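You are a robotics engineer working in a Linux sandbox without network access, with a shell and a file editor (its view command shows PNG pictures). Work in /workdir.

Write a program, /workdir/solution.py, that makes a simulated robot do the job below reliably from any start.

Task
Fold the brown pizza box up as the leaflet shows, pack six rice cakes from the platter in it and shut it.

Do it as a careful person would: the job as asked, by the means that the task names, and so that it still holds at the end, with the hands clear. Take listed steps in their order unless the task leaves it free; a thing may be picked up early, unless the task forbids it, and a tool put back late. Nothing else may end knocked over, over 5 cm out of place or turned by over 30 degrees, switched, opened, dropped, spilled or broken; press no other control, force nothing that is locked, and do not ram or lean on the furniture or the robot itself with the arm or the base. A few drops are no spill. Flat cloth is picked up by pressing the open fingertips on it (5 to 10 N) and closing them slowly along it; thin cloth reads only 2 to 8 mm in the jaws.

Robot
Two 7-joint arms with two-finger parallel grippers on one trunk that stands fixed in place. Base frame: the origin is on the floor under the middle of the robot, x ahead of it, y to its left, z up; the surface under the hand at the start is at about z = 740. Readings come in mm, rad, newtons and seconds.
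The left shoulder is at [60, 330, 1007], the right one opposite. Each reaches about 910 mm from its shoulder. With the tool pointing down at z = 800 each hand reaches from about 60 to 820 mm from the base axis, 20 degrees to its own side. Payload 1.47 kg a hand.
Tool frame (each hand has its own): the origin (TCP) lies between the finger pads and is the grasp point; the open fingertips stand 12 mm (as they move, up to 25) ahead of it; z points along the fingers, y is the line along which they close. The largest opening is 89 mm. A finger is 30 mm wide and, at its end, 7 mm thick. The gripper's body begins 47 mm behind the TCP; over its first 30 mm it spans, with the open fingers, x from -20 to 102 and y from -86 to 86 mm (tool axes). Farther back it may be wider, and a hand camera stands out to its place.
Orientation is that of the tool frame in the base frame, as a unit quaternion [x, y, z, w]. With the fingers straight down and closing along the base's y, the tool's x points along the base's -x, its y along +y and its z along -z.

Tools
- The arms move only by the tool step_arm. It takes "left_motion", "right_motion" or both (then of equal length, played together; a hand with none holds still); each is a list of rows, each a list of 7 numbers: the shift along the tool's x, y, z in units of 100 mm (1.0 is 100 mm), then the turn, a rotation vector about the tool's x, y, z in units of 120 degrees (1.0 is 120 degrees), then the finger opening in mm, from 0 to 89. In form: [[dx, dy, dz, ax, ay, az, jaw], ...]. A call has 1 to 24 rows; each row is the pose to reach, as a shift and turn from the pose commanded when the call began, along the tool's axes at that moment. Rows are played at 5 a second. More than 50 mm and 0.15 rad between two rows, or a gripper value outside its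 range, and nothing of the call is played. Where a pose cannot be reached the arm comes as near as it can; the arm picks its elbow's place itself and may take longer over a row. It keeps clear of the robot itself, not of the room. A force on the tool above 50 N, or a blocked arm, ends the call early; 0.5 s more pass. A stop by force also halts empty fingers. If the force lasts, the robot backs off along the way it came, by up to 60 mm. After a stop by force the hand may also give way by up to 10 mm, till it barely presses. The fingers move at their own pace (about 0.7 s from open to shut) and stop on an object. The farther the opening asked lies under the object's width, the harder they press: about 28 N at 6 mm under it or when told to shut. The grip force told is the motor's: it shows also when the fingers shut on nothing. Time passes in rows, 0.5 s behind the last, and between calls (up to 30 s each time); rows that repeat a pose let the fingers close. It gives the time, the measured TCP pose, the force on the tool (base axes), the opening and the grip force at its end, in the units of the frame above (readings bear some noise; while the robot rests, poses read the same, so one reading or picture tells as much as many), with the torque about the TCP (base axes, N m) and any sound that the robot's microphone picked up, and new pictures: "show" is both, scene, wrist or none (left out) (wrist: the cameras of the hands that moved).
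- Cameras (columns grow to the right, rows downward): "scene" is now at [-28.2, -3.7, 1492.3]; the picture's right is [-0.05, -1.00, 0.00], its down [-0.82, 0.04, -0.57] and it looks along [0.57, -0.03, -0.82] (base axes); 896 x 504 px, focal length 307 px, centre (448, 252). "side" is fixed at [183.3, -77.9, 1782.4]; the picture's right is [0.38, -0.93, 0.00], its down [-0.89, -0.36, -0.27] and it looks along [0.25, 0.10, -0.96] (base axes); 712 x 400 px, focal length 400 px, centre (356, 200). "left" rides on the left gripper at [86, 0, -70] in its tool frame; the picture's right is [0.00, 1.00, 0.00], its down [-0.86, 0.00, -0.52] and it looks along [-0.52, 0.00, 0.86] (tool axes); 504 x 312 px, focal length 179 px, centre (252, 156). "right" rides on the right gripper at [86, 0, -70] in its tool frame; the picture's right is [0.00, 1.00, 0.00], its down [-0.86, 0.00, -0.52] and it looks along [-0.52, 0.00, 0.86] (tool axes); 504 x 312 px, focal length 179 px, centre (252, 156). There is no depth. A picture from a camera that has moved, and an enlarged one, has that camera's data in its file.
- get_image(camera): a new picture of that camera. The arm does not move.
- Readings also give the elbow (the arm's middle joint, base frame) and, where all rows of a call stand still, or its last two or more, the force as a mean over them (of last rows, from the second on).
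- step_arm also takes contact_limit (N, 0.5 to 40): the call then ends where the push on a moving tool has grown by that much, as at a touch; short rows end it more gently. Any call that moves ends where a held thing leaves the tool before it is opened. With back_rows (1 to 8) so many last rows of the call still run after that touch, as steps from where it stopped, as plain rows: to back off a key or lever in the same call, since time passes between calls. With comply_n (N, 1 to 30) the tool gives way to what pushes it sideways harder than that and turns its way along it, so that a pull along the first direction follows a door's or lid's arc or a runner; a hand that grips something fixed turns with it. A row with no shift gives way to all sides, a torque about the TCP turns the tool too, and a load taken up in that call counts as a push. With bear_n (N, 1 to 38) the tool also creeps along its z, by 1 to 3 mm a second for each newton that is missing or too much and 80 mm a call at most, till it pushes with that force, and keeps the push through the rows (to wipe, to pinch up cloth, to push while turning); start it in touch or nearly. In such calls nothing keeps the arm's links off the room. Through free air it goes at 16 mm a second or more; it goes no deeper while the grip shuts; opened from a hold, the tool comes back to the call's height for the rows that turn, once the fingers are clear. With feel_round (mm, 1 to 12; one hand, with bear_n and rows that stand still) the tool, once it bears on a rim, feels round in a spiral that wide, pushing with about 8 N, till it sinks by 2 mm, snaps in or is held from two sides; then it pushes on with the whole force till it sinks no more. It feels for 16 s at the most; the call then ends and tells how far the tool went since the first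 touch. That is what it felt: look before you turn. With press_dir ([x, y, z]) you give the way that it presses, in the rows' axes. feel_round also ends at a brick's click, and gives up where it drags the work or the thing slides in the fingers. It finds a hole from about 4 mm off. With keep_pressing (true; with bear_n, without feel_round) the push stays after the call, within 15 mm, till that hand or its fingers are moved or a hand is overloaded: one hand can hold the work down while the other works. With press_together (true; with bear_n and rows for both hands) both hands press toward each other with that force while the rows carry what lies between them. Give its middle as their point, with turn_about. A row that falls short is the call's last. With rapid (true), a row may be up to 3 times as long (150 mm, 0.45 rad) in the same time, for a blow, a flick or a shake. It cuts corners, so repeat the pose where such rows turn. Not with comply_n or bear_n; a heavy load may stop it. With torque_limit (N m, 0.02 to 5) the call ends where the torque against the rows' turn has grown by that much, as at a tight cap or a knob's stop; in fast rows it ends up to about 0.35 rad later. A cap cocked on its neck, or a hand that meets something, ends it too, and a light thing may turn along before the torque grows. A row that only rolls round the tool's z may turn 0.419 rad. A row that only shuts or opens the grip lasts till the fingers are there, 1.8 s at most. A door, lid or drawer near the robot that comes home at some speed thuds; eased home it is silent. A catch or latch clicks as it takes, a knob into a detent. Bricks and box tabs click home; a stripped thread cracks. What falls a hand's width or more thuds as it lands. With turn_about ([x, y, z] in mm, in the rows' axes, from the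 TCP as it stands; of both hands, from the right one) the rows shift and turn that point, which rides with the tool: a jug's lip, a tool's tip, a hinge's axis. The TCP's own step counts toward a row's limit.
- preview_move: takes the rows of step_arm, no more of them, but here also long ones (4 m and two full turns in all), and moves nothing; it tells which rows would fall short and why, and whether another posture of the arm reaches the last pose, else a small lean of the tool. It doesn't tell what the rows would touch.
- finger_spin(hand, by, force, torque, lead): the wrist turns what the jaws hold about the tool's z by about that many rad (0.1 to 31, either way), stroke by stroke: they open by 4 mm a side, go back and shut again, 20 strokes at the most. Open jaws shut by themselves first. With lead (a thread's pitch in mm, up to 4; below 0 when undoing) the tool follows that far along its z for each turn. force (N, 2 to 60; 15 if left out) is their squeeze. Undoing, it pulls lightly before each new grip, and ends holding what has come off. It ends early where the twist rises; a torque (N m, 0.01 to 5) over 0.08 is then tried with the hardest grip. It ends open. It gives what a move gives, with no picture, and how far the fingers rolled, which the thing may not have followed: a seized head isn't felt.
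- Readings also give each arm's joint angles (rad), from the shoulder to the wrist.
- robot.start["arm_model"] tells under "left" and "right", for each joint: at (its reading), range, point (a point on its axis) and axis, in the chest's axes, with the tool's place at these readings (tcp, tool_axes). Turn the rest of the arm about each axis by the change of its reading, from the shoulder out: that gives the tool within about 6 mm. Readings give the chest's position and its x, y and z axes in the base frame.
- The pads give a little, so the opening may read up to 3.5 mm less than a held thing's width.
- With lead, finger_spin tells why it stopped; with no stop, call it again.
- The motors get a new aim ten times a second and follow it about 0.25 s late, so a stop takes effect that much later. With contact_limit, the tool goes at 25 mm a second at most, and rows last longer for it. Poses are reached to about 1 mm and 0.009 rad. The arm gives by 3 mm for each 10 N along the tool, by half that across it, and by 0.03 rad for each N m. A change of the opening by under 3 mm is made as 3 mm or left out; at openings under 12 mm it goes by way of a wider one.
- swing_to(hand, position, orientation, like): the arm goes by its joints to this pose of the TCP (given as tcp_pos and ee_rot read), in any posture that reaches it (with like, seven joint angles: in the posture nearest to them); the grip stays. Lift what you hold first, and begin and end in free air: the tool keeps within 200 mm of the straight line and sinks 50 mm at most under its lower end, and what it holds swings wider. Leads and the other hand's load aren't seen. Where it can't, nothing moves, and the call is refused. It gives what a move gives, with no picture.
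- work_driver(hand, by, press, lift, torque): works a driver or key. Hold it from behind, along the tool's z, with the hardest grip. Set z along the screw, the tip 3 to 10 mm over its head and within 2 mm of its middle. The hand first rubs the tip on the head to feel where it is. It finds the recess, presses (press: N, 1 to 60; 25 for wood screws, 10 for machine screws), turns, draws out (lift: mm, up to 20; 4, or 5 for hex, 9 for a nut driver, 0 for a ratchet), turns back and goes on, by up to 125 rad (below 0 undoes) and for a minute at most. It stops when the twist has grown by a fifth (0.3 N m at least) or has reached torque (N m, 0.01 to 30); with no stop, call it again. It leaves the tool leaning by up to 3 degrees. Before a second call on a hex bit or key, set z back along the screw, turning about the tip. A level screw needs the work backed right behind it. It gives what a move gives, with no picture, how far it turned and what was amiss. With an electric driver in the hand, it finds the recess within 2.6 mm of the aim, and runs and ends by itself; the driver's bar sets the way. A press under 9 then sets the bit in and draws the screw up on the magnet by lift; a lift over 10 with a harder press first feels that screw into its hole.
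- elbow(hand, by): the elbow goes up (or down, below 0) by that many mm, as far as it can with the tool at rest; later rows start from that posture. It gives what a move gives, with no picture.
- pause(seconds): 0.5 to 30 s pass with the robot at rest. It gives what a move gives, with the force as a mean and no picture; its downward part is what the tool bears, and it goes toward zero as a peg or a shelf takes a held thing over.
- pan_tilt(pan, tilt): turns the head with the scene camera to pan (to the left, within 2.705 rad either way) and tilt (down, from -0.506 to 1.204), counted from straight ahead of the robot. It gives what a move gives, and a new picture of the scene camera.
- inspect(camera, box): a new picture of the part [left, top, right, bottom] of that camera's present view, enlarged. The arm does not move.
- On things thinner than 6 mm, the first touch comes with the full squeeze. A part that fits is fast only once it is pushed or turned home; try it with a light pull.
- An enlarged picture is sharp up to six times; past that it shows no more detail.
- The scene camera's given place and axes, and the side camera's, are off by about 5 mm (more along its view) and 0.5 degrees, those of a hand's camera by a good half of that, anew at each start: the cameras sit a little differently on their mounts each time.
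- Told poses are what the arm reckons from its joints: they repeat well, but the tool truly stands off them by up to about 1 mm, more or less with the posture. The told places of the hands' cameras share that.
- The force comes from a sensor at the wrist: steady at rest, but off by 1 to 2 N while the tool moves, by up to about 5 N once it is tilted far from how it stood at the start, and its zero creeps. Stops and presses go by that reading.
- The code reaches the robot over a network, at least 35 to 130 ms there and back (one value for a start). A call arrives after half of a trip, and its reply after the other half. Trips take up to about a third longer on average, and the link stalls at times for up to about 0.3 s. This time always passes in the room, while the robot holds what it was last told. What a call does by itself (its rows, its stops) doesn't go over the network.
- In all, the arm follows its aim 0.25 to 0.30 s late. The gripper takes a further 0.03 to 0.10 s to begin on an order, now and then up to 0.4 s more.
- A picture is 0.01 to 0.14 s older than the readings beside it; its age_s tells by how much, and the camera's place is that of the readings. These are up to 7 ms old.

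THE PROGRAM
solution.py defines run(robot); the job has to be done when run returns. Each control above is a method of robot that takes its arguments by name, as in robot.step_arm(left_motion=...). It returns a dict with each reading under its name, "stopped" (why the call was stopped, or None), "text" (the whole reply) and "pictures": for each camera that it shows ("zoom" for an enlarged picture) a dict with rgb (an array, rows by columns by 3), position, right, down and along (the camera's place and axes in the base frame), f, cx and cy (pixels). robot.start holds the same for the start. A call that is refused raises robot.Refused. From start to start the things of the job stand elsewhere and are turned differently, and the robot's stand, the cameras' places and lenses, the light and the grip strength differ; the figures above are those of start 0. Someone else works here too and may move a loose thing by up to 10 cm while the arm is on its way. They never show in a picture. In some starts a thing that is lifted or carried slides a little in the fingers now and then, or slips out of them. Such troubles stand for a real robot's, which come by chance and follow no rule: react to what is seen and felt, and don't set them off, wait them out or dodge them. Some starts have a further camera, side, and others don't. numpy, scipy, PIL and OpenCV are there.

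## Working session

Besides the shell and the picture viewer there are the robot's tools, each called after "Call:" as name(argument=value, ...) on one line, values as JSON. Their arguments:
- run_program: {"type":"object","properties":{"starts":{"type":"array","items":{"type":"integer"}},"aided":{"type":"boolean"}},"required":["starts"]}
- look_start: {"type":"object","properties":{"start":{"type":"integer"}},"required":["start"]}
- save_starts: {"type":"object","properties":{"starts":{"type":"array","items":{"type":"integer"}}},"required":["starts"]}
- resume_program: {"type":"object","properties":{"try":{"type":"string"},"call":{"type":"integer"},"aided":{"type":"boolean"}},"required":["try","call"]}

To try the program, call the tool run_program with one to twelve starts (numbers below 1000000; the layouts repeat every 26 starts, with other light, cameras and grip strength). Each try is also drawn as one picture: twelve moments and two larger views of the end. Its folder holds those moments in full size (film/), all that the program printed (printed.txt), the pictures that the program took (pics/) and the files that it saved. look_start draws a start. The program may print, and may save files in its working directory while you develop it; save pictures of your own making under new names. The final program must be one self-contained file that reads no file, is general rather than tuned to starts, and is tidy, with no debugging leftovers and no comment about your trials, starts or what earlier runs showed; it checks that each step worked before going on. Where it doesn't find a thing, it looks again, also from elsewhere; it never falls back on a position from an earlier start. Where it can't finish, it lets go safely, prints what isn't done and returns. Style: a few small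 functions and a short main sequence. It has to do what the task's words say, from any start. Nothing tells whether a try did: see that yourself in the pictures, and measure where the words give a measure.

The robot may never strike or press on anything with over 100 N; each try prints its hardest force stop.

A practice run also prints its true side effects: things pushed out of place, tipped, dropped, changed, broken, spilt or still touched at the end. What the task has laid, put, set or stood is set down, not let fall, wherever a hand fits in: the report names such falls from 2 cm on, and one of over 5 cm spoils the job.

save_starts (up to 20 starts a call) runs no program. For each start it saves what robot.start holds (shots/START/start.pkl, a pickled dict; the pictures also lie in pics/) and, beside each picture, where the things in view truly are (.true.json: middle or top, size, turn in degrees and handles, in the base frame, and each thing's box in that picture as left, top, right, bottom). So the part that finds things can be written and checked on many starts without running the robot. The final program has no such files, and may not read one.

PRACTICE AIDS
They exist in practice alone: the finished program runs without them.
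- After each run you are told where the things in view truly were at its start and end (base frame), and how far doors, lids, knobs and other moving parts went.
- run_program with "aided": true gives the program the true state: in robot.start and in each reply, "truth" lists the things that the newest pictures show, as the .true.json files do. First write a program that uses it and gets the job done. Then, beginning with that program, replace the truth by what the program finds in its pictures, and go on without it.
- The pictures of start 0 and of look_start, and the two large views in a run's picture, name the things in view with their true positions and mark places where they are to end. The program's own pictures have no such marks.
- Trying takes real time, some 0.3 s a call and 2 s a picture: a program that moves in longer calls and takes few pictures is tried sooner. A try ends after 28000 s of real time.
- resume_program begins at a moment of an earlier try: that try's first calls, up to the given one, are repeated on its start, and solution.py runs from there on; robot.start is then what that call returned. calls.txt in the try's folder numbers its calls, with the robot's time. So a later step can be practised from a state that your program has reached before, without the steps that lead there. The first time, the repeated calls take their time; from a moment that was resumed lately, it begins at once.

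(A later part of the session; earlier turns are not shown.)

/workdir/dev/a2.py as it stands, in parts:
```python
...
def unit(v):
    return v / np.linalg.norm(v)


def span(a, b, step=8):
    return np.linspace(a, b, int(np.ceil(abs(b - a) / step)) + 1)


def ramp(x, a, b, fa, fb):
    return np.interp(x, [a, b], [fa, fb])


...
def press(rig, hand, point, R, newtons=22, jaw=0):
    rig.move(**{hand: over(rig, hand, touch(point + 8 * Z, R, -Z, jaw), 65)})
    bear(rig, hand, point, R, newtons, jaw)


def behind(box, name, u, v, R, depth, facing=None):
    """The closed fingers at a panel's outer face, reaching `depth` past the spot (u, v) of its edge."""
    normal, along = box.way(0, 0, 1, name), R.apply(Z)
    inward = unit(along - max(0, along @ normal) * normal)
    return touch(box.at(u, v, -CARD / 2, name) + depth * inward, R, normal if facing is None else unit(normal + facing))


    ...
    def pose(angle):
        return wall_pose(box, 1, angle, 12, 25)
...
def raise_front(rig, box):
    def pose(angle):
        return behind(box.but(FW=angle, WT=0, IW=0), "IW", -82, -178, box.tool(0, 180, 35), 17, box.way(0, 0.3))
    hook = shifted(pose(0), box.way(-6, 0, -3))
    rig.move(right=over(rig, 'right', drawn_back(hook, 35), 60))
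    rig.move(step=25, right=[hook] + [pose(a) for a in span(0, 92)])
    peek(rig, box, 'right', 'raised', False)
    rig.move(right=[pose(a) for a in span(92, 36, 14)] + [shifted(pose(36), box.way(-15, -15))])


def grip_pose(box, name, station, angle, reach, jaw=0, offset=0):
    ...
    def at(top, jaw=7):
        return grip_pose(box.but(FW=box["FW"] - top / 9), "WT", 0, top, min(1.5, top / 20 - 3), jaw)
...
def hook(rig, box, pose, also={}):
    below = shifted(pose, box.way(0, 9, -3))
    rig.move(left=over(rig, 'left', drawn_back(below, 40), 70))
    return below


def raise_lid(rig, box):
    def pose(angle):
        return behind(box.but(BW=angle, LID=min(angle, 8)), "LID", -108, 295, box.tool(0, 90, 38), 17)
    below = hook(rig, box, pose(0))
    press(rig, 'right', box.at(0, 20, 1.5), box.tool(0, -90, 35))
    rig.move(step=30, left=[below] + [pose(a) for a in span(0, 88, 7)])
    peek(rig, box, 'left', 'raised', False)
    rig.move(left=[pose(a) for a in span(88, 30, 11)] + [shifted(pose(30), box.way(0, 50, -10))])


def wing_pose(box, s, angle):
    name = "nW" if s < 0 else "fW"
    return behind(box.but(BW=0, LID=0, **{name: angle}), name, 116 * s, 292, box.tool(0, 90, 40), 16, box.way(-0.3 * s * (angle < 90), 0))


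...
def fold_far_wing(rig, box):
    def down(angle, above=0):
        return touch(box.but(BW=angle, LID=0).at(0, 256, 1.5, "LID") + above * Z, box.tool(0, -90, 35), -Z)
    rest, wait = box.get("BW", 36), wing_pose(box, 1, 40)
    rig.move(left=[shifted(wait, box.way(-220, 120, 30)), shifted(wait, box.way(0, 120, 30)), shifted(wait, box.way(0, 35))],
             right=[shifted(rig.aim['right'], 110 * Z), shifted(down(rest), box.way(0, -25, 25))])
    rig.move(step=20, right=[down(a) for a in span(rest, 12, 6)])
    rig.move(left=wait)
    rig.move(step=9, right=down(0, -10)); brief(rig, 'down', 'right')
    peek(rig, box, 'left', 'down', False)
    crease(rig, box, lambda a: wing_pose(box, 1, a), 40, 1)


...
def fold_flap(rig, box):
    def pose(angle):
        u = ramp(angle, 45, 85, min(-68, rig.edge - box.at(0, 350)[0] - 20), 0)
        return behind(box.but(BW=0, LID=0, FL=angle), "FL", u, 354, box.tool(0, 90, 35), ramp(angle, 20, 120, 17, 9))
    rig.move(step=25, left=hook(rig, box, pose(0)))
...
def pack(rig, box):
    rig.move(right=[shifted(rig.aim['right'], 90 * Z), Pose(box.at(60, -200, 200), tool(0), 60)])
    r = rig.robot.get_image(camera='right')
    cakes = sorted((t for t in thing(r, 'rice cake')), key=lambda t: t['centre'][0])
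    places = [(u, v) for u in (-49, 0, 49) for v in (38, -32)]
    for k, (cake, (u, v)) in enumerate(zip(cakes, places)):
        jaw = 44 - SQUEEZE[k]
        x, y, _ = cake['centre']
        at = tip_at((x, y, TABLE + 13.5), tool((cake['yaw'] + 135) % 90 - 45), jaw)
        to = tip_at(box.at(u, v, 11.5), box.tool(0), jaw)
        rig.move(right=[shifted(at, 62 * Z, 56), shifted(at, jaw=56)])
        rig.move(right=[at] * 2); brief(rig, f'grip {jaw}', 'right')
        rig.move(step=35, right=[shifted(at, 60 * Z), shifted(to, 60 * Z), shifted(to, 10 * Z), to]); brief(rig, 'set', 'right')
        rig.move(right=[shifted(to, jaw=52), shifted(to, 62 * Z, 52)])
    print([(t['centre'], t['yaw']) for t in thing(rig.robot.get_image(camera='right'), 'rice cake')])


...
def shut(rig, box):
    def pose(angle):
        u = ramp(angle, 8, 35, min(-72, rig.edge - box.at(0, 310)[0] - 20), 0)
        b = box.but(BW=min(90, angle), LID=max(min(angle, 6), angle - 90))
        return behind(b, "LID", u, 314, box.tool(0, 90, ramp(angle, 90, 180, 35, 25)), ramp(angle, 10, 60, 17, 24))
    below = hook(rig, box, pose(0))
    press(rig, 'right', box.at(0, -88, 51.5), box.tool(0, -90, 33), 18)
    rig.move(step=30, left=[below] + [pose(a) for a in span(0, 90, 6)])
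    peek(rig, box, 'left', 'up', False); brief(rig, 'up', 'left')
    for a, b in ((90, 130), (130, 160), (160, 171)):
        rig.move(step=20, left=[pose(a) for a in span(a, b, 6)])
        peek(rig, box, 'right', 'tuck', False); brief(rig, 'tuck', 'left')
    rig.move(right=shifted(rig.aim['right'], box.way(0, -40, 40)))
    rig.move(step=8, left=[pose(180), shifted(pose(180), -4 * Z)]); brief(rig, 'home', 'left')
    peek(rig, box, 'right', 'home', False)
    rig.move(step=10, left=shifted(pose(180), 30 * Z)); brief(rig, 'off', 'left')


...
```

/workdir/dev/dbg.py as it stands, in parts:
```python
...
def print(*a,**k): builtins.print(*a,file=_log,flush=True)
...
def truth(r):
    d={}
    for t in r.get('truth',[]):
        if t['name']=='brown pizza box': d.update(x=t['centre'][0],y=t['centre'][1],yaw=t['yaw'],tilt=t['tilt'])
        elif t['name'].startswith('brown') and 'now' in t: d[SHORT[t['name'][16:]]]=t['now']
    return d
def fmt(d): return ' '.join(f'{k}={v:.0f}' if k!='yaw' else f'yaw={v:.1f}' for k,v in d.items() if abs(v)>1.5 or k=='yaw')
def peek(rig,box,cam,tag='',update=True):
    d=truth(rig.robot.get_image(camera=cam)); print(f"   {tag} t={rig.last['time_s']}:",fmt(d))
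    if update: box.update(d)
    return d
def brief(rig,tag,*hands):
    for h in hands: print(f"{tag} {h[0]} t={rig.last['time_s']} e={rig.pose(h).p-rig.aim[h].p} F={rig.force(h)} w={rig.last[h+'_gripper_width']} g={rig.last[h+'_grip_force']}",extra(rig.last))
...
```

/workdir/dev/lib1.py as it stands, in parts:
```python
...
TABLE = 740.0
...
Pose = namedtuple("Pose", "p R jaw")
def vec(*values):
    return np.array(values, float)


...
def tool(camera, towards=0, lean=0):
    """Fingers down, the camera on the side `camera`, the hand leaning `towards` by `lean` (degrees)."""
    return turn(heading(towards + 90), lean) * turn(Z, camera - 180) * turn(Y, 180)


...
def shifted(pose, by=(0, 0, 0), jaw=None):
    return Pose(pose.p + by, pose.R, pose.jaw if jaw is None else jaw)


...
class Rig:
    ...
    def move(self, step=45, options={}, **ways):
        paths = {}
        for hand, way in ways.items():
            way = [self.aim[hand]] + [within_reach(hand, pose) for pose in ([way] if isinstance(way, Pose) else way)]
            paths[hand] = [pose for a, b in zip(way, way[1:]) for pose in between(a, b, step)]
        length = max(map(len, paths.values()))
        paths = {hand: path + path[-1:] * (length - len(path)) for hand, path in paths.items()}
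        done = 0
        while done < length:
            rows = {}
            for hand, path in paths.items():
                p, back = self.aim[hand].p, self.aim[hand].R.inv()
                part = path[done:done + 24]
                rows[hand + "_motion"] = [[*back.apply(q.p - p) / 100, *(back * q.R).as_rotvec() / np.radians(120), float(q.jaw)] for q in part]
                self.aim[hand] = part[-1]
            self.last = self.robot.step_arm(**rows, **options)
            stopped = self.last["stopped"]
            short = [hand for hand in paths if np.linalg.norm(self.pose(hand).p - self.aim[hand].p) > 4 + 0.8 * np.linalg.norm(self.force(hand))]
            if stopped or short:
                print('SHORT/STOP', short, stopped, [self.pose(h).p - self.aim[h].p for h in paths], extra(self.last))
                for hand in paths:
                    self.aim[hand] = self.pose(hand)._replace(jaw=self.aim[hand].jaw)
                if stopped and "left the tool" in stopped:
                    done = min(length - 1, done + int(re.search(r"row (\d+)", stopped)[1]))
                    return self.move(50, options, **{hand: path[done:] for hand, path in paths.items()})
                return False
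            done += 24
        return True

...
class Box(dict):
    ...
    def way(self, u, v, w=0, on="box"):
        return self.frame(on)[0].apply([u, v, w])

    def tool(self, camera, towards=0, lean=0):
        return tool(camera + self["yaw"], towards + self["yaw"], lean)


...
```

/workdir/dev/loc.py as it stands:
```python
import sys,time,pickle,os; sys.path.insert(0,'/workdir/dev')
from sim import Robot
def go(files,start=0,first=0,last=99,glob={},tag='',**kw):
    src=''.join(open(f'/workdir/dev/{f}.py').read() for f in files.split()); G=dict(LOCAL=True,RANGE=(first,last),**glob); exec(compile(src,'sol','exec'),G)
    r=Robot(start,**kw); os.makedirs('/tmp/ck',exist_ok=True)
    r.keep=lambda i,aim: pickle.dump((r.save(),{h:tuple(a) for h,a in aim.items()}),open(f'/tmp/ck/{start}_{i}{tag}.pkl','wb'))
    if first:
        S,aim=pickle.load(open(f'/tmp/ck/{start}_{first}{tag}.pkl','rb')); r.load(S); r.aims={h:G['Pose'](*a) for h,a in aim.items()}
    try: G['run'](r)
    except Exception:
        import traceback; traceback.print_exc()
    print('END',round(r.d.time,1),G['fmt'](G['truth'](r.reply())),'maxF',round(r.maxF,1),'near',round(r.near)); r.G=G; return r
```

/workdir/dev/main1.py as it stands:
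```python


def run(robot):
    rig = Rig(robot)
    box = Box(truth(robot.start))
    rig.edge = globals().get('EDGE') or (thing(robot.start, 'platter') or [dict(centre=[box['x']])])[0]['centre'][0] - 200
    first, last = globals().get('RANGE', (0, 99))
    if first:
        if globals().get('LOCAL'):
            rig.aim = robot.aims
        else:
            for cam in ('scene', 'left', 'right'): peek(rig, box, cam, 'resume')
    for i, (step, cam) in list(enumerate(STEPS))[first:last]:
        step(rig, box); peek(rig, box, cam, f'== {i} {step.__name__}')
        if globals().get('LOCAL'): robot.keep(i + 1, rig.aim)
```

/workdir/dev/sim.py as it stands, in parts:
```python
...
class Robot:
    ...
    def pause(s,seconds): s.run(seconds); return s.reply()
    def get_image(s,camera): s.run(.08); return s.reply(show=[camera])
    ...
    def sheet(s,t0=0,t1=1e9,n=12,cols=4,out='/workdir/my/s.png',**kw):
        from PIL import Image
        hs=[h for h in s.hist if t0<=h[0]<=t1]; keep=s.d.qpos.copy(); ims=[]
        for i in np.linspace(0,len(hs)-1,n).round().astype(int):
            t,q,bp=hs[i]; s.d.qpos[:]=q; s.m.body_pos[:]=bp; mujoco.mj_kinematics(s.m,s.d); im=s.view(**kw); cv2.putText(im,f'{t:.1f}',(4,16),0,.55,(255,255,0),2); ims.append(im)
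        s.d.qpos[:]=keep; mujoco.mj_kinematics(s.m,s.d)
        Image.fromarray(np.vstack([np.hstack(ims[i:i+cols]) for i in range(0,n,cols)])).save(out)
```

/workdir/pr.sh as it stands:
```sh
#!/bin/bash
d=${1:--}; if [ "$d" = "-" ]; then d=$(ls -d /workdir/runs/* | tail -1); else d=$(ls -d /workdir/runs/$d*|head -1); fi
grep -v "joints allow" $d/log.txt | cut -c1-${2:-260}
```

View /workdir/my/s.png

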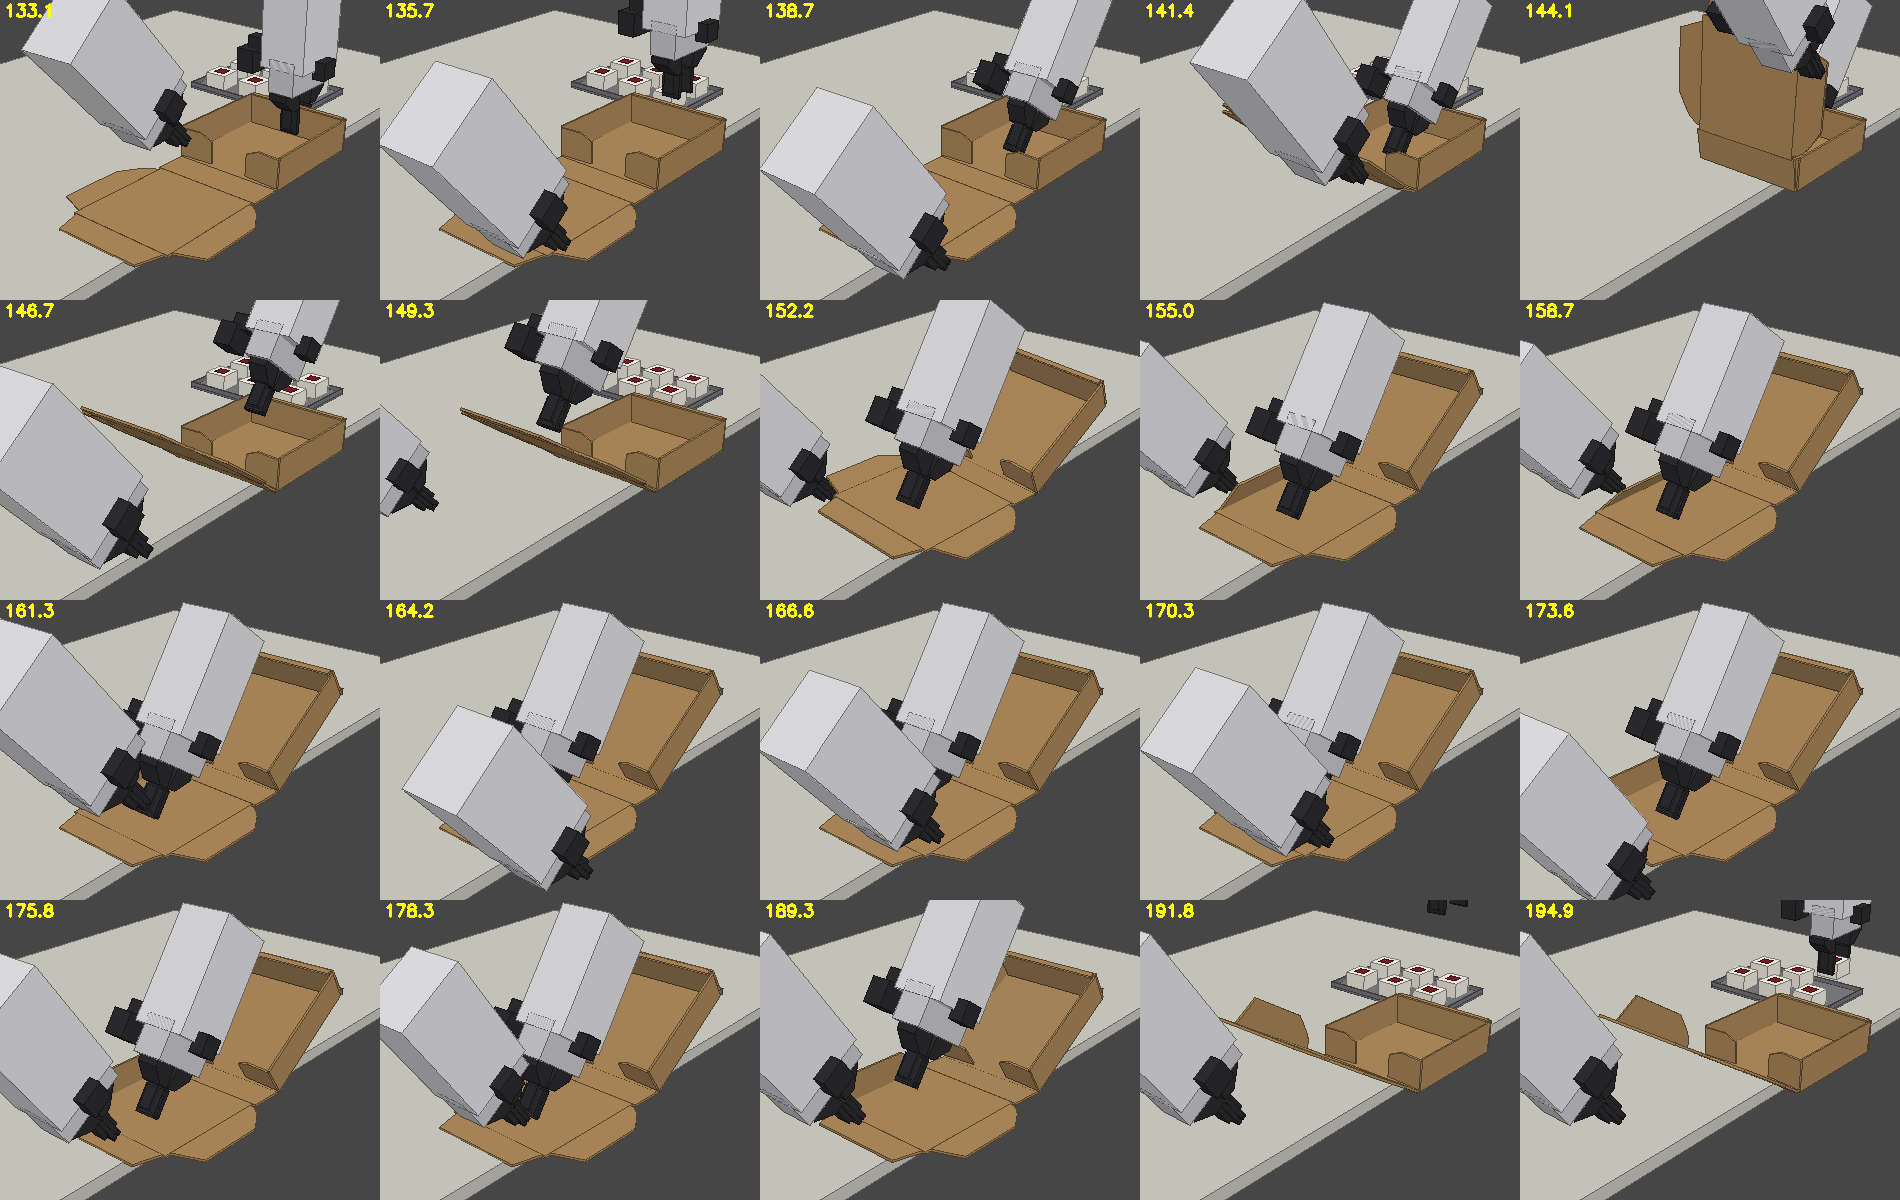

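```bash
cd /workdir/dev; python3 - <<'E'
s=open('dbg.py').read()
s=s.replace("d.update(x=t['centre'][0],y=t['centre'][1],yaw=t['yaw'],tilt=t['tilt'])","d.update(x=t['centre'][0],y=t['centre'][1]-91.5*(1-np.cos(np.radians(t['tilt']))),yaw=t['yaw'],tilt=t['tilt'])")
s=s.replace('''    d=truth(rig.robot.get_image(camera=cam)); print(f"   {tag} t={rig.last['time_s']}:",fmt(d))''','''    d={}
    for c in ([cam] if not update or globals().get('LOCAL') else ['scene','left','right']): d.update(truth(rig.robot.get_image(camera=c)))
    print(f"   {tag} t={rig.last['time_s']}:",fmt(d))''')
open('dbg.py','w').write(s)
s=open('lib1.py').read()
s=s.replace('''                for hand in paths:
                    self.aim''','''                if stopped and ("passed its limit" in stopped or "force on" in stopped): raise RuntimeError(stopped)
                for hand in paths:
                    self.aim''')
open('lib1.py','w').write(s)
E
time python3 -c "
from loc import *
r=go('lib1 dbg a2 main1',2,11,16)
r.sheet(r.d.time-19,1e9,15,5,az=170,el=20,dist=1100,at=(510,100,850),size=(380,300))" | cut -c1-200
```

```text
down r t=153.1 e=[ 0.3 -2.   9.6] F=[ 0.9 -4.9 23.5] w=-1.1 g=16.9 
   down t=153.1: x=493 y=21 yaw=-1.4 tilt=35 nS=88 fS=88 nFE=89 fFE=89 nBE=92 fBE=92 FW=89 WT=90 IW=89 BW=35 fW=34
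   held t=157.6: x=492 y=20 yaw=-1.3 tilt=35 nS=88 fS=88 nFE=89 fFE=89 nBE=92 fBE=92 FW=89 WT=90 IW=89 BW=35 fW=179
max l t=157.6 e=[0.6 0.  2.3] F=[1.3 0.1 5.7] w=-1.1 g=17.4 
  [sim 157.9] hands 12 mm apart: leftt1 rightt0
   == 11 fold_far_wing t=160.0: x=492 y=20 yaw=-1.3 tilt=35 nS=88 fS=88 nFE=89 fFE=89 nBE=92 fBE=92 FW=89 WT=90 IW=89 BW=35 fW=94
   held t=168.6: x=494 y=19 yaw=-1.2 tilt=35 nS=88 fS=88 nFE=89 fFE=89 nBE=92 fBE=92 FW=89 WT=90 IW=89 BW=35 nW=179 fW=94
max l t=168.6 e=[-0.6  0.1  2.3] F=[-1.3  0.1  5.7] w=-1.1 g=17.4 
  [sim 168.9] hands 11 mm apart: leftt1 rightt0
   == 12 fold_near_wing t=171.0: x=494 y=19 yaw=-1.2 tilt=35 nS=88 fS=88 nFE=89 fFE=89 nBE=92 fBE=92 FW=89 WT=90 IW=89 BW=35 nW=94 fW=94
  [sim 177.3] hands 0 mm apart: leftt0 rightp1
   held t=186.4: x=494 y=18 yaw=-1.1 tilt=35 nS=88 fS=88 nFE=89 fFE=89 nBE=92 fBE=92 FW=89 WT=90 IW=89 BW=35 nW=94 fW=94 FL=175
max l t=186.4 e=[-0.   0.2  2.2] F=[-0.   0.5  5.5] w=-1.1 g=17.5 
  [sim 186.7] hands -12 mm apart: leftc1 rightc0
   == 13 fold_flap t=188.8: x=494 y=19 yaw=-1.1 tilt=35 nS=88 fS=88 nFE=89 fFE=89 nBE=92 fBE=92 FW=89 WT=90 IW=89 BW=35 nW=94 fW=94 FL=60
grip 43 r t=194.7 e=[0.  0.  0.1] F=[-0.  -0.   0.2] w=44.0 g=8.6 
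set r t=198.2 e=[-0.   0.  -0.1] F=[-0.   0.  -0.5] w=44.0 g=8.6 
grip 42.5 r t=202.6 e=[0.  0.  0.1] F=[-0.   0.   0.2] w=43.9 g=12.9 
set r t=205.3 e=[ 0.  0. -0.] F=[-0.   0.  -0.5] w=43.9 g=12.9 
grip 42 r t=209.9 e=[0.  0.  0.1] F=[-0.   0.   0.2] w=43.9 g=17.2 
set r t=213.4 e=[-0.  -0.  -0.1] F=[-0.   0.  -0.5] w=43.9 g=17.2 
grip 41.5 r t=218.0 e=[0.  0.  0.1] F=[-0.   0.   0.2] w=43.9 g=21.5 
set r t=221.0 e=[ 0.  0. -0.] F=[-0.   0.  -0.5] w=43.9 g=21.5 
grip 41 r t=225.8 e=[0.  0.  0.1] F=[-0.  -0.   0.2] w=43.9 g=24 
set r t=229.4 e=[-0.  -0.  -0.1] F=[-0.   0.  -0.5] w=43.9 g=24 
grip 42 r t=233.9 e=[0.  0.  0.1] F=[-0.  -0.   0.2] w=43.9 g=17.2 
set r t=236.9 e=[ 0.  -0.  -0.1] F=[-0.   0.  -0.5] w=43.9 g=17.2 
[([445.9, 57.7, 757.0], np.float64(-91.1)), ([444.6, -12.3, 757.0], np.float64(-91.1)), ([494.9, 56.7, 757.0], np.float64(-91.1)), ([493.6, -13.2, 757.0], np.float64(-91.1)), ([543.9, 55.8, 757.0], np
   == 14 pack t=238.1: x=494 y=17 yaw=-1.2 nS=88 fS=88 nFE=89 fFE=89 nBE=92 fBE=92 FW=89 WT=90 IW=89 BW=34 LID=-2 nW=94 fW=94 FL=60
press right [-0.   0.1 18. ]
   up t=247.1: x=494 y=17 yaw=-1.2 nS=89 fS=89 nFE=89 fFE=89 nBE=92 fBE=92 FW=89 WT=96 IW=84 BW=86 LID=11 nW=94 fW=94 FL=60
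up l t=247.1 e=[-0.   0.7 -0.2] F=[ 0.   1.2 -0.4] w=-1.0 g=17.7 
   tuck t=249.3: x=494 y=17 yaw=-1.2 nS=89 fS=89 nFE=89 fFE=89 nBE=93 fBE=93 FW=89 WT=96 IW=83 BW=91 LID=39 nW=94 fW=94 FL=60
tuck l t=249.3 e=[-0.   0.6  0.5] F=[0.  1.1 0.8] w=-1.0 g=17.8 
  [sim 250.3] rightpalm touches FL 13.2 N
  [sim 250.9] hands 0 mm apart: leftt1 rightl0
   tuck t=251.8: x=494 y=13 yaw=-1.1 tilt=8 nS=90 fS=90 nFE=89 fFE=89 nBE=92 fBE=92 FW=89 WT=101 IW=79 BW=91 LID=67 nW=94 fW=94 FL=-61
tuck l t=251.8 e=[ 0.2 12.1 11.7] F=[ 0.5 30.1 27. ] w=-1.2 g=16.5 
  [sim 252.1] rightpalm touches FL 14.6 N
  [sim 252.1] hands 0 mm apart: leftp1 rightpalm
  [sim 252.5] rightl0 touches FL 17.2 N
   tuck t=253.0: x=494 y=9 yaw=-1.1 tilt=13 nS=90 fS=90 nFE=89 fFE=89 nBE=95 fBE=95 FW=89 WT=98 IW=81 BW=91 LID=78 nW=94 fW=94 FL=-94
tuck l t=253.0 e=[ 0.4 16.9  5.2] F=[ 0.9 42.4 12.3] w=-1.3 g=15.0 
  [sim 255.1] hands 9 mm apart: leftpalm rightl0
home l t=255.6 e=[0.1 4.  3.7] F=[ 0.2 10.   9.1] w=-1.2 g=16.1 ['sound: click']
   home t=255.6: x=493 y=-16 yaw=-1.2 nS=89 fS=89 nFE=89 fFE=89 nBE=92 fBE=92 FW=89 WT=92 IW=87 BW=90 LID=90 nW=94 fW=94 FL=-83
off l t=257.0 e=[0.  2.7 0.3] F=[-0.3  6.6  1.1] w=-1.1 g=17.3 
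   == 15 shut t=257.0: x=493 y=-2 yaw=-1.2 tilt=4 nS=89 fS=89 nFE=89 fFE=89 nBE=92 fBE=92 FW=89 WT=92 IW=87 BW=90 LID=90 nW=94 fW=94 FL=-50
END 257.1 x=493 y=-2 yaw=-1.2 tilt=4 nS=89 fS=89 nFE=89 fFE=89 nBE=92 fBE=92 FW=89 WT=92 IW=87 BW=90 LID=90 nW=94 fW=94 FL=-50 maxF 48.5 near -12
real	0m21.683s
user	0m21.709s
sys	0m0.126s
```

View /workdir/my/s.png

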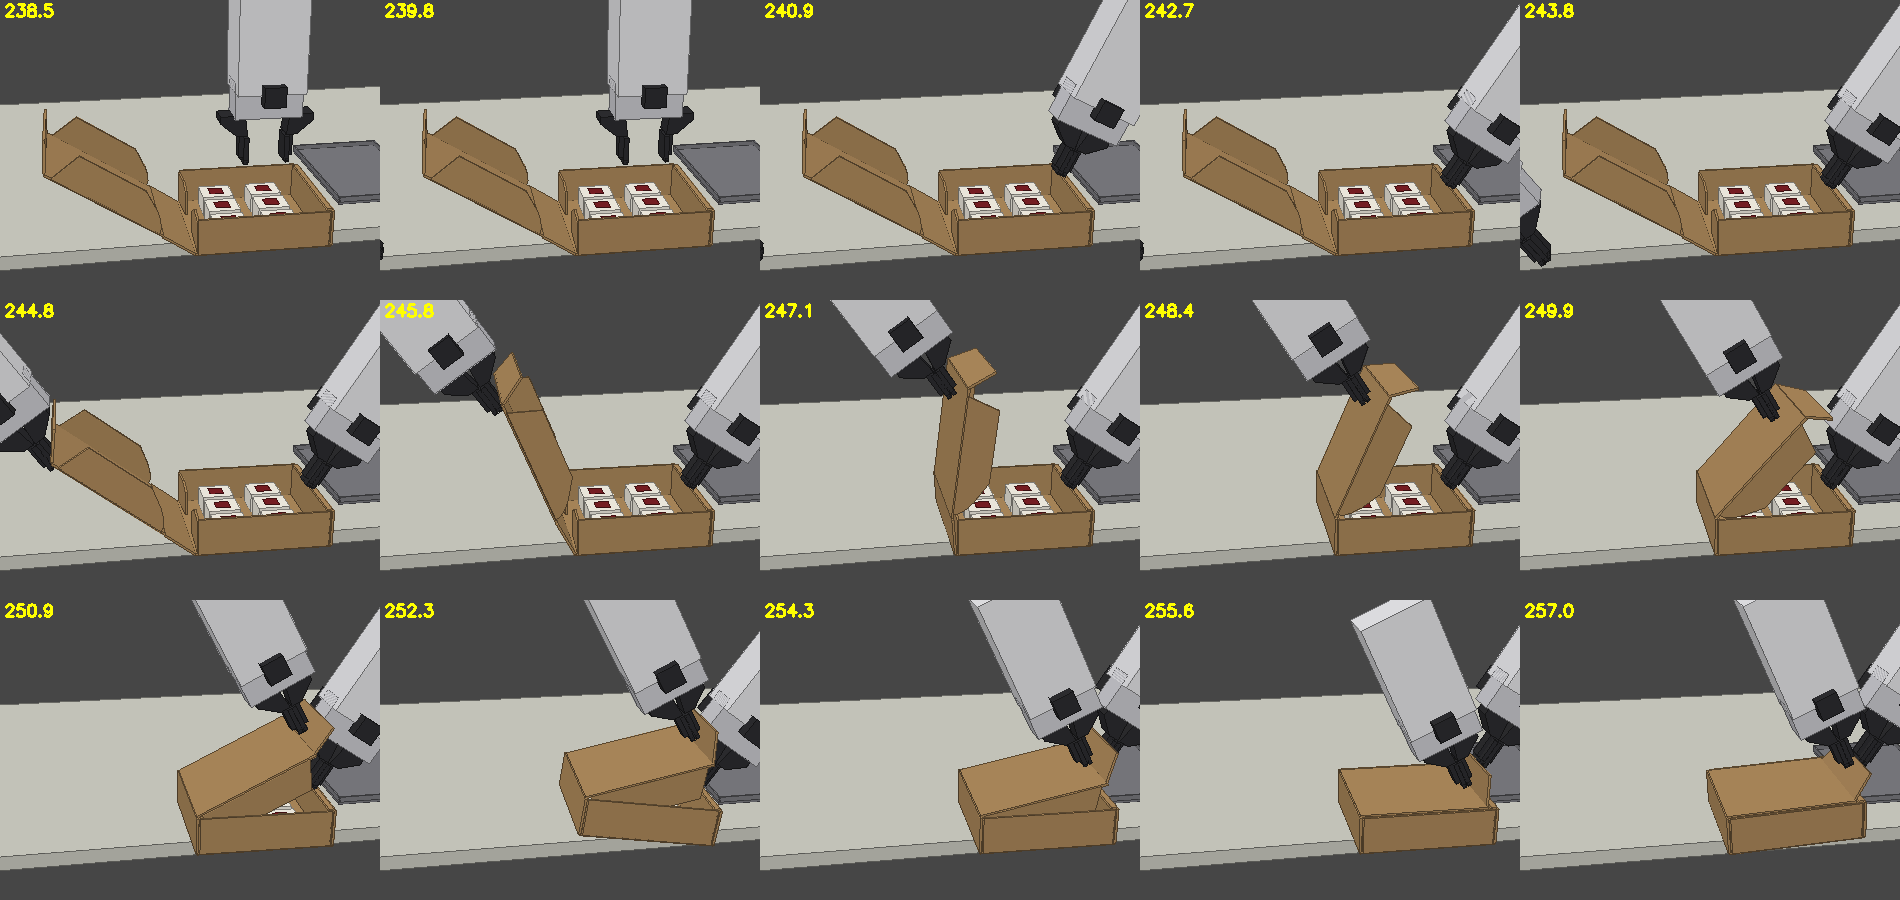

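```bash
cd /workdir/dev; python3 - <<'E'
s=open('a2.py').read()
s=s.replace('''def behind(box, name, u, v, R, depth, facing=None):''','''def behind(box, name, u, v, R, depth, facing=None, inward=None):''')
s=s.replace('''    inward = unit(along - max(0, along @ normal) * normal)
''','''    inward = unit(along - max(0, along @ normal) * normal) if inward is None or along @ normal < 0 else box.way(*inward, on=name)
''')
s=s.replace("box.way(-0.3 * s * (angle < 90), 0))","box.way(-0.3 * s * (angle < 90), 0), (-0.5 * s, -0.8))")
s=s.replace("ramp(angle, 20, 120, 17, 9))","ramp(angle, 20, 120, 17, 12), None, (0, -1))")
s=s.replace("ramp(angle, 10, 60, 17, 24))","ramp(angle, 10, 60, 17, 24), None, (0, -1))")
s=s.replace("box.tool(0, -90, 33), 18)","box.tool(0, -90, 38), 18)")
s=s.replace('''    below = hook(rig, box, pose(0))
    press(rig, 'right', box.at(0, -88, 51.5)''','''    first = max(0, box.get("BW", 0) - 10)
    below = hook(rig, box, pose(first))
    press(rig, 'right', box.at(0, -88, 51.5)''').replace("[pose(a) for a in span(0, 90, 6)])","[pose(a) for a in span(first, 90, 6)])")
open('a2.py','w').write(s)
E
time python3 -c "
from loc import *
r=go('lib1 dbg a2 main1',2,11,16)
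r.sheet(r.d.time-9,1e9,10,5,az=180,el=10,dist=700,at=(510,-10,810),size=(380,300))" | cut -c1-200 | grep -v "^grip\|^set"
```

```text
down r t=153.1 e=[ 0.3 -2.   9.6] F=[ 0.9 -4.9 23.5] w=-1.1 g=16.9 
   down t=153.1: x=493 y=21 yaw=-1.4 tilt=35 nS=88 fS=88 nFE=89 fFE=89 nBE=92 fBE=92 FW=89 WT=90 IW=89 BW=35 fW=34
   held t=157.4: x=492 y=20 yaw=-1.3 tilt=35 nS=88 fS=88 nFE=89 fFE=89 nBE=92 fBE=92 FW=89 WT=90 IW=89 BW=35 fW=178
max l t=157.4 e=[0.6 0.  2.1] F=[1.3 0.1 5.3] w=-1.1 g=17.4 
   == 11 fold_far_wing t=159.8: x=492 y=20 yaw=-1.3 tilt=35 nS=88 fS=88 nFE=89 fFE=89 nBE=92 fBE=92 FW=89 WT=90 IW=89 BW=35 fW=94
   held t=168.2: x=494 y=19 yaw=-1.2 tilt=35 nS=88 fS=88 nFE=89 fFE=89 nBE=92 fBE=92 FW=89 WT=90 IW=89 BW=35 nW=178 fW=94
max l t=168.2 e=[-0.6 -0.   2.1] F=[-1.3  0.   5.4] w=-1.1 g=17.4 
   == 12 fold_near_wing t=170.6: x=494 y=19 yaw=-1.2 tilt=35 nS=88 fS=88 nFE=89 fFE=89 nBE=92 fBE=92 FW=89 WT=90 IW=89 BW=35 nW=94 fW=94
  [sim 176.9] hands 17 mm apart: leftt1 rightc0
  [sim 177.1] hands 13 mm apart: leftt1 rightc0
   held t=185.8: x=494 y=18 yaw=-1.1 tilt=35 nS=88 fS=88 nFE=89 fFE=89 nBE=92 fBE=92 FW=89 WT=90 IW=89 BW=35 nW=94 fW=94 FL=176
max l t=185.8 e=[0.  0.2 3. ] F=[0.  0.6 7.6] w=-1.1 g=17.4 
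  [sim 186.1] hands 0 mm apart: leftp0 rightc0
   == 13 fold_flap t=188.2: x=494 y=18 yaw=-1.1 tilt=35 nS=88 fS=88 nFE=89 fFE=89 nBE=92 fBE=92 FW=89 WT=90 IW=89 BW=35 nW=94 fW=94 FL=99
[([446.0, 57.2, 757.0], np.float64(-91.1)), ([444.7, -12.8, 757.0], np.float64(-91.1)), ([495.0, 56.2, 757.0], np.float64(-91.1)), ([493.7, -13.7, 757.0], np.float64(-91.1)), ([544.0, 55.3, 757.0], np
   == 14 pack t=237.5: x=494 y=16 yaw=-1.2 nS=88 fS=88 nFE=89 fFE=89 nBE=92 fBE=92 FW=89 WT=90 IW=89 BW=35 LID=-2 nW=94 fW=94 FL=99
press right [-0.   0.1 17.9]
   up t=245.5: x=494 y=16 yaw=-1.2 nS=89 fS=89 nFE=89 fFE=89 nBE=92 fBE=92 FW=89 WT=96 IW=84 BW=86 LID=11 nW=94 fW=94 FL=99
up l t=245.5 e=[-0.   0.7 -0.2] F=[-0.   1.2 -0.4] w=-1.0 g=17.7 
   tuck t=247.7: x=494 y=16 yaw=-1.2 nS=89 fS=89 nFE=89 fFE=89 nBE=93 fBE=93 FW=89 WT=96 IW=84 BW=91 LID=39 nW=94 fW=94 FL=99
tuck l t=247.7 e=[-0.   0.6  0.4] F=[0.  1.1 0.8] w=-1.0 g=17.8 
   tuck t=249.6: x=494 y=16 yaw=-1.2 nS=89 fS=89 nFE=89 fFE=89 nBE=93 fBE=93 FW=89 WT=96 IW=83 BW=91 LID=69 nW=94 fW=94 FL=101
tuck l t=249.6 e=[-0.   0.8  0.7] F=[0.  1.7 1.6] w=-1.0 g=17.9 
   tuck t=250.8: x=494 y=16 yaw=-1.2 nS=89 fS=89 nFE=89 fFE=89 nBE=92 fBE=92 FW=89 WT=96 IW=83 BW=87 LID=83 nW=94 fW=94 FL=107
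tuck l t=250.8 e=[0.1 0.8 1.3] F=[0.1 1.9 3. ] w=-1.0 g=17.9 
  [sim 251.1] hands 0 mm apart: leftt1 rightp0
home l t=253.2 e=[0.  0.1 3.3] F=[-0.   0.2  8.3] w=-1.1 g=17.4 ['sound: click']
   home t=253.2: x=494 y=16 yaw=-1.2 nS=89 fS=89 nFE=89 fFE=89 nBE=92 fBE=92 FW=89 WT=91 IW=88 BW=90 LID=90 nW=94 fW=94 FL=99
off l t=254.6 e=[ 0.  -0.  -0.1] F=[0. 0. 0.] w=-1.0 g=17.8 
   == 15 shut t=254.6: x=494 y=16 yaw=-1.2 nS=89 fS=89 nFE=89 fFE=89 nBE=92 fBE=92 FW=89 WT=91 IW=88 BW=90 LID=90 nW=94 fW=94 FL=99
END 254.7 x=494 y=16 yaw=-1.2 nS=89 fS=89 nFE=89 fFE=89 nBE=92 fBE=92 FW=89 WT=91 IW=88 BW=90 LID=90 nW=94 fW=94 FL=99 maxF 24.5 near 0
real	0m21.179s
user	0m21.239s
sys	0m0.108s
```

View /workdir/my/s.png

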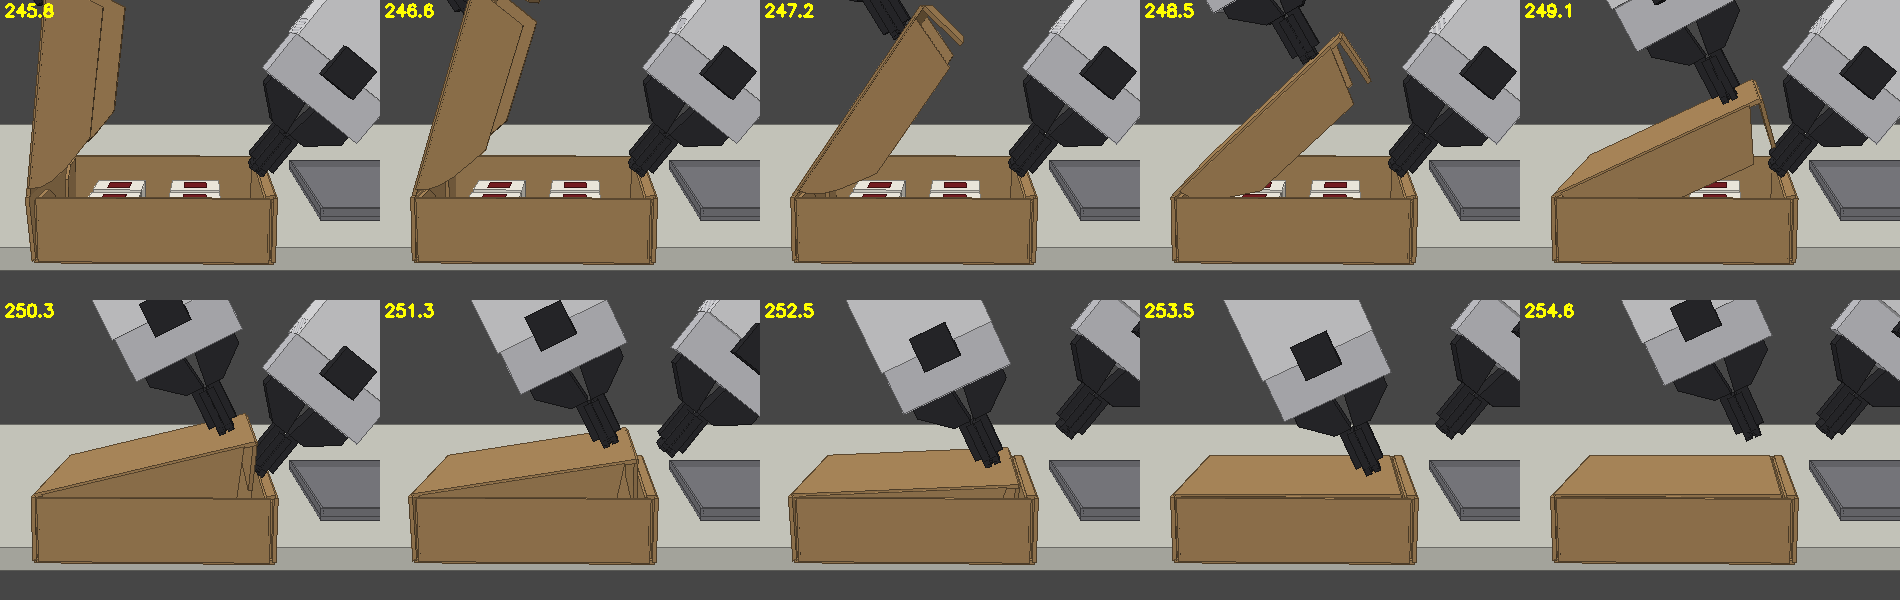

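```bash
cd /workdir/dev; python3 - <<'E'
s=open('a2.py').read()
s=s.replace("at(0, 256, 1.5","at(0, 247, 1.5")
s=s.replace('''box.way(-15, -15))])
''','''box.way(-15, -15))])
    box["FW"] = 42
''')
s=s.replace('''box.way(0, 50, -10))])
''','''box.way(0, 50, -10))])
    box["BW"] = 36
''')
s=s.replace("Pose(box.at(60, -200, 200), tool(0), 60)","Pose(vec(rig.edge + 230, box['y'] - 225, TABLE + 150), tool(0), 60)")
s=s.replace('''    cakes = sorted(''','''    peek(rig, box, 'right', 'before')
    cakes = sorted(''')
s=s.replace('''def raise_lid(rig, box):
''','''def raise_lid(rig, box):
    if box['IW'] < 80 or box['WT'] < 70: raise RuntimeError('not locked')
''')
s=s.replace("    peek(rig, box, 'left', 'down', False)","    peek(rig, box, 'left', 'down')")
s=s.replace("        rig.move(right=[shifted(to, jaw=52), shifted(to, 62 * Z, 52)])","        rig.move(right=[shifted(to, jaw=52), shifted(to, 62 * Z, 52)]); rig.robot.get_image(camera='right')")
s=s.replace("brief(rig, 'off', 'left')","brief(rig, 'off', 'left')\n    peek(rig, box, 'right', 'off', False); rig.robot.pause(seconds=3)")
open('a2.py','w').write(s)
E
python3 -c "
from loc import *
r=go('lib1 dbg a2 main1',2,9,16)" | tail -3 | cut -c1-200
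cd ..; (cat dev/lib1.py dev/dbg.py dev/a2.py; echo "RANGE=(5,16); EDGE=450"; cat dev/main1.py) > solution.py
```

```text
   off t=255.4: x=493 y=16 yaw=-1.4 nS=89 fS=89 nFE=89 fFE=89 nBE=92 fBE=92 FW=89 WT=91 IW=88 BW=90 LID=90 nW=94 fW=93 FL=99
   == 15 shut t=255.4: x=493 y=16 yaw=-1.4 nS=89 fS=89 nFE=89 fFE=89 nBE=92 fBE=92 FW=89 WT=91 IW=88 BW=90 LID=90 nW=94 fW=93 FL=99
END 258.5 x=493 y=16 yaw=-1.4 nS=89 fS=89 nFE=89 fFE=89 nBE=92 fBE=92 FW=89 WT=91 IW=88 BW=90 LID=90 nW=94 fW=93 FL=99 maxF 24.6 near 0
```

Call:
resume_program(try="017_start2", call=48, aided=true)

```text
start 2: the program crashed; ended at 167 s after 59 calls; force stops 0; side effects: none; picture: runs/018_start2/film.png
truly, at the start (base frame, mm): brown pizza box middle [650.0, 116.0, 741.0], turned 0.0 degrees; rice cake middle [650.0, -168.0, 758.0], turned -94.0 degrees; brown pizza box inside top [650.0, 118.0, 743.0], turned 0.0 degrees; rice cake middle [725.0, -168.0, 758.0], turned -89.0 degrees; rice cake middle [575.0, -168.0, 758.0], turned -87.0 degrees; rice cake middle [575.0, -242.0, 758.0], turned -87.0 degrees; rice cake middle [650.0, -242.0, 758.0], turned -94.0 degrees; rice cake middle [725.0, -242.0, 758.0], turned -89.0 degrees; brown pizza box left side middle [538.0, 116.0, 741.0], turned to 0.0 degrees (shut 90.0, open 0.0); brown pizza box left back ear middle [539.0, 233.0, 741.0], turned to 0.0 degrees (shut 90.0, open 0.0); platter middle [650.0, -205.0, 746.0], turned -90.0 degrees; brown pizza box left front ear middle [538.0, -1.0, 741.0], turned to -0.0 degrees (shut 90.0, open 0.0); steel cup middle [430.0, -620.0, 779.0], turned 0.0 degrees; brown pizza box left lid wing middle [548.0, 348.0, 741.0], turned to 0.0 degrees (shut 90.0, open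 0.0); brown pizza box back wall middle [650.0, 233.0, 741.0], turned to -0.0 degrees (shut 90.0, open 0.0); brown pizza box front wall middle [650.0, 0.0, 741.0], turned to -0.0 degrees (shut 90.0, open 0.0)
truly, at the end (base frame, mm): brown pizza box middle [526.0, 119.0, 742.0], turned 3.0 degrees; rice cake middle [650.0, -168.0, 758.0], turned -94.0 degrees; brown pizza box inside top [526.0, 121.0, 743.0], turned 3.0 degrees; rice cake middle [725.0, -168.0, 758.0], turned -89.0 degrees; rice cake middle [575.0, -168.0, 758.0], turned -87.0 degrees; rice cake middle [575.0, -242.0, 758.0], turned -87.0 degrees; rice cake middle [650.0, -242.0, 758.0], turned -94.0 degrees; rice cake middle [725.0, -242.0, 758.0], turned -89.0 degrees; brown pizza box left back ear middle [458.0, 205.0, 770.0], turned to 86.6 degrees (shut 90.0, open 0.0); brown pizza box right back ear middle [582.0, 212.0, 769.0], turned to 86.1 degrees (shut 90.0, open 0.0); brown pizza box back wall middle [519.0, 236.0, 742.0], turned to -0.0 degrees (shut 90.0, open 0.0); brown pizza box inner wall middle [536.0, -54.0, 742.0], turned to 0.2 degrees (shut 90.0, open 0.0); brown pizza box wall top middle [534.0, -26.0, 742.0], turned to 0.5 degrees (shut 90.0, open 0.0); brown pizza box left front ear middle [470.0, 27.0, 771.0], turned to 90.0 degrees (shut 90.0, open 0.0); brown pizza box front wall middle [532.0, 2.0, 742.0], turned to 0.4 degrees (shut 90.0, open 0.0); brown pizza box right front ear middle [591.0, 34.0, 769.0], turned to 90.2 degrees (shut 90.0, open 0.0)
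truly, parts that move: brown pizza box left side turns from 90 (shut) to 0 (open) degrees: 0 at the start, 0 to 137.8 on the way, 81.4 at the end; brown pizza box left back ear turns from 90 (shut) to 0 (open) degrees: 0 at the start, -6.7 to 88.4 on the way, 86.6 at the end; brown pizza box left front ear turns from 90 (shut) to 0 (open) degrees: -0 at the start, -6.8 to 91.8 on the way, 90 at the end; brown pizza box left lid wing turns from 90 (shut) to 0 (open) degrees: 0 at the start, 0 to 0 on the way, 0 at the end; brown pizza box back wall turns from 90 (shut) to 0 (open) degrees: -0 at the start, -0.1 to 12.6 on the way, -0 at the end; brown pizza box front wall turns from 90 (shut) to 0 (open) degrees: -0 at the start, -0 to 0.8 on the way, 0.4 at the end; brown pizza box right back ear turns from 90 (shut) to 0 (open) degrees: 0 at the start, -16.5 to 86.3 on the way, 86.1 at the end; brown pizza box right side turns from 90 (shut) to 0 (open) degrees: 0 at the start, 0 to 142.1 on the way, 83.9 at the end
Traceback (most recent call last):
  File "solution.py", line 487, in run
    step(rig, box); peek(rig, box, cam, f'== {i} {step.__name__}')
    ~~~~^^^^^^^^^^
  File "solution.py", line 380, in raise_lid
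    if box['IW'] < 80 or box['WT'] < 70: raise RuntimeError('not locked')
                                         ^^^^^^^^^^^^^^^^^^^^^^^^^^^^^^^^
RuntimeError: not locked
```

```bash
cd /workdir; ./pr.sh
```

```text
   resume t=109.0: x=520 y=116 yaw=2.0 nFE=75 fBE=86 nBE=87 nS=81 fS=84
   resume t=109.0: x=520 y=116 yaw=2.0 nFE=75 fBE=86 nBE=87 nS=81 fS=84
   resume t=109.0: x=520 y=116 yaw=2.0 nFE=75 fBE=86 nBE=87 nS=81 fS=84
SHORT/STOP ['left'] None [array([-2.9, -0.2, -9.4])] 
press left [-8.1  2.3 21.1]
   ear t=121.4: x=523 y=116 yaw=2.0 fFE=91 nBE=87 fBE=86 fS=84 nS=81
   ear t=129.0: x=525 y=118 yaw=2.0 nFE=90 nBE=87 fBE=86 nS=81 fS=84
   == 5 front_ears t=129.0: x=525 y=118 yaw=2.0 nFE=90 nBE=87 fBE=86 nS=81 fS=84
   raised t=137.5: x=528 y=118 yaw=3.0 nBE=87 fBE=86 nFE=90 nS=81 fS=84
   == 6 raise_front t=139.6: x=528 y=118 yaw=3.0 nBE=87 fBE=86 nFE=90 nS=81 fS=84
   max t=148.6: x=528 y=118 yaw=3.0 nBE=87 fBE=86 nFE=90 fFE=90
max r t=148.6 e=[0.  0.2 0.6] F=[0.9 0.9 0.1] w=8.1 g=0.1 
   == 7 crease_front t=151.7: x=528 y=118 yaw=3.0 nBE=87 fBE=86 nS=81 fS=84 nFE=90 fFE=90
   roll t=156.1: x=528 y=118 yaw=3.0 nBE=87 fBE=86 nFE=90 fFE=90
roll r t=156.1 e=[-0.4  0.3  1.1] F=[0.8 0.2 0.3] w=54.9 g=0.1 
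   roll t=157.6: x=528 y=118 yaw=3.0 nBE=87 fBE=86 nFE=90 fFE=90
roll r t=157.6 e=[0.4 0.  0.7] F=[1.  0.2 0.4] w=44.0 g=0.0 
   roll t=158.8: x=528 y=118 yaw=3.0 fFE=90 nFE=90 nBE=87 fBE=86
roll r t=158.8 e=[ 0.4 -0.1  0.8] F=[1.  0.6 0.4] w=36.0 g=0.0 
   roll t=159.9: x=528 y=118 yaw=3.0 nFE=90 fFE=90 nBE=87 fBE=86
roll r t=159.9 e=[-0.6 -0.   0.9] F=[0.9 0.5 0.2] w=9.6 g=0.1 
click r t=161.2 e=[-0.3  0.2  0.6] F=[1.1 0.4 0.5] w=0.0 g=22.6 
   == 8 roll_front t=161.2: x=528 y=118 yaw=3.0 nFE=90 fFE=90 nBE=87 fBE=86
open r t=166.9 e=[0.1 0.2 0.8] F=[ 1.   0.3 -0.1] w=26.0 g=0.0 
   == 9 place_tray t=166.9: x=526 y=119 yaw=3.0 nBE=87 fBE=86 nFE=90 fFE=90
```

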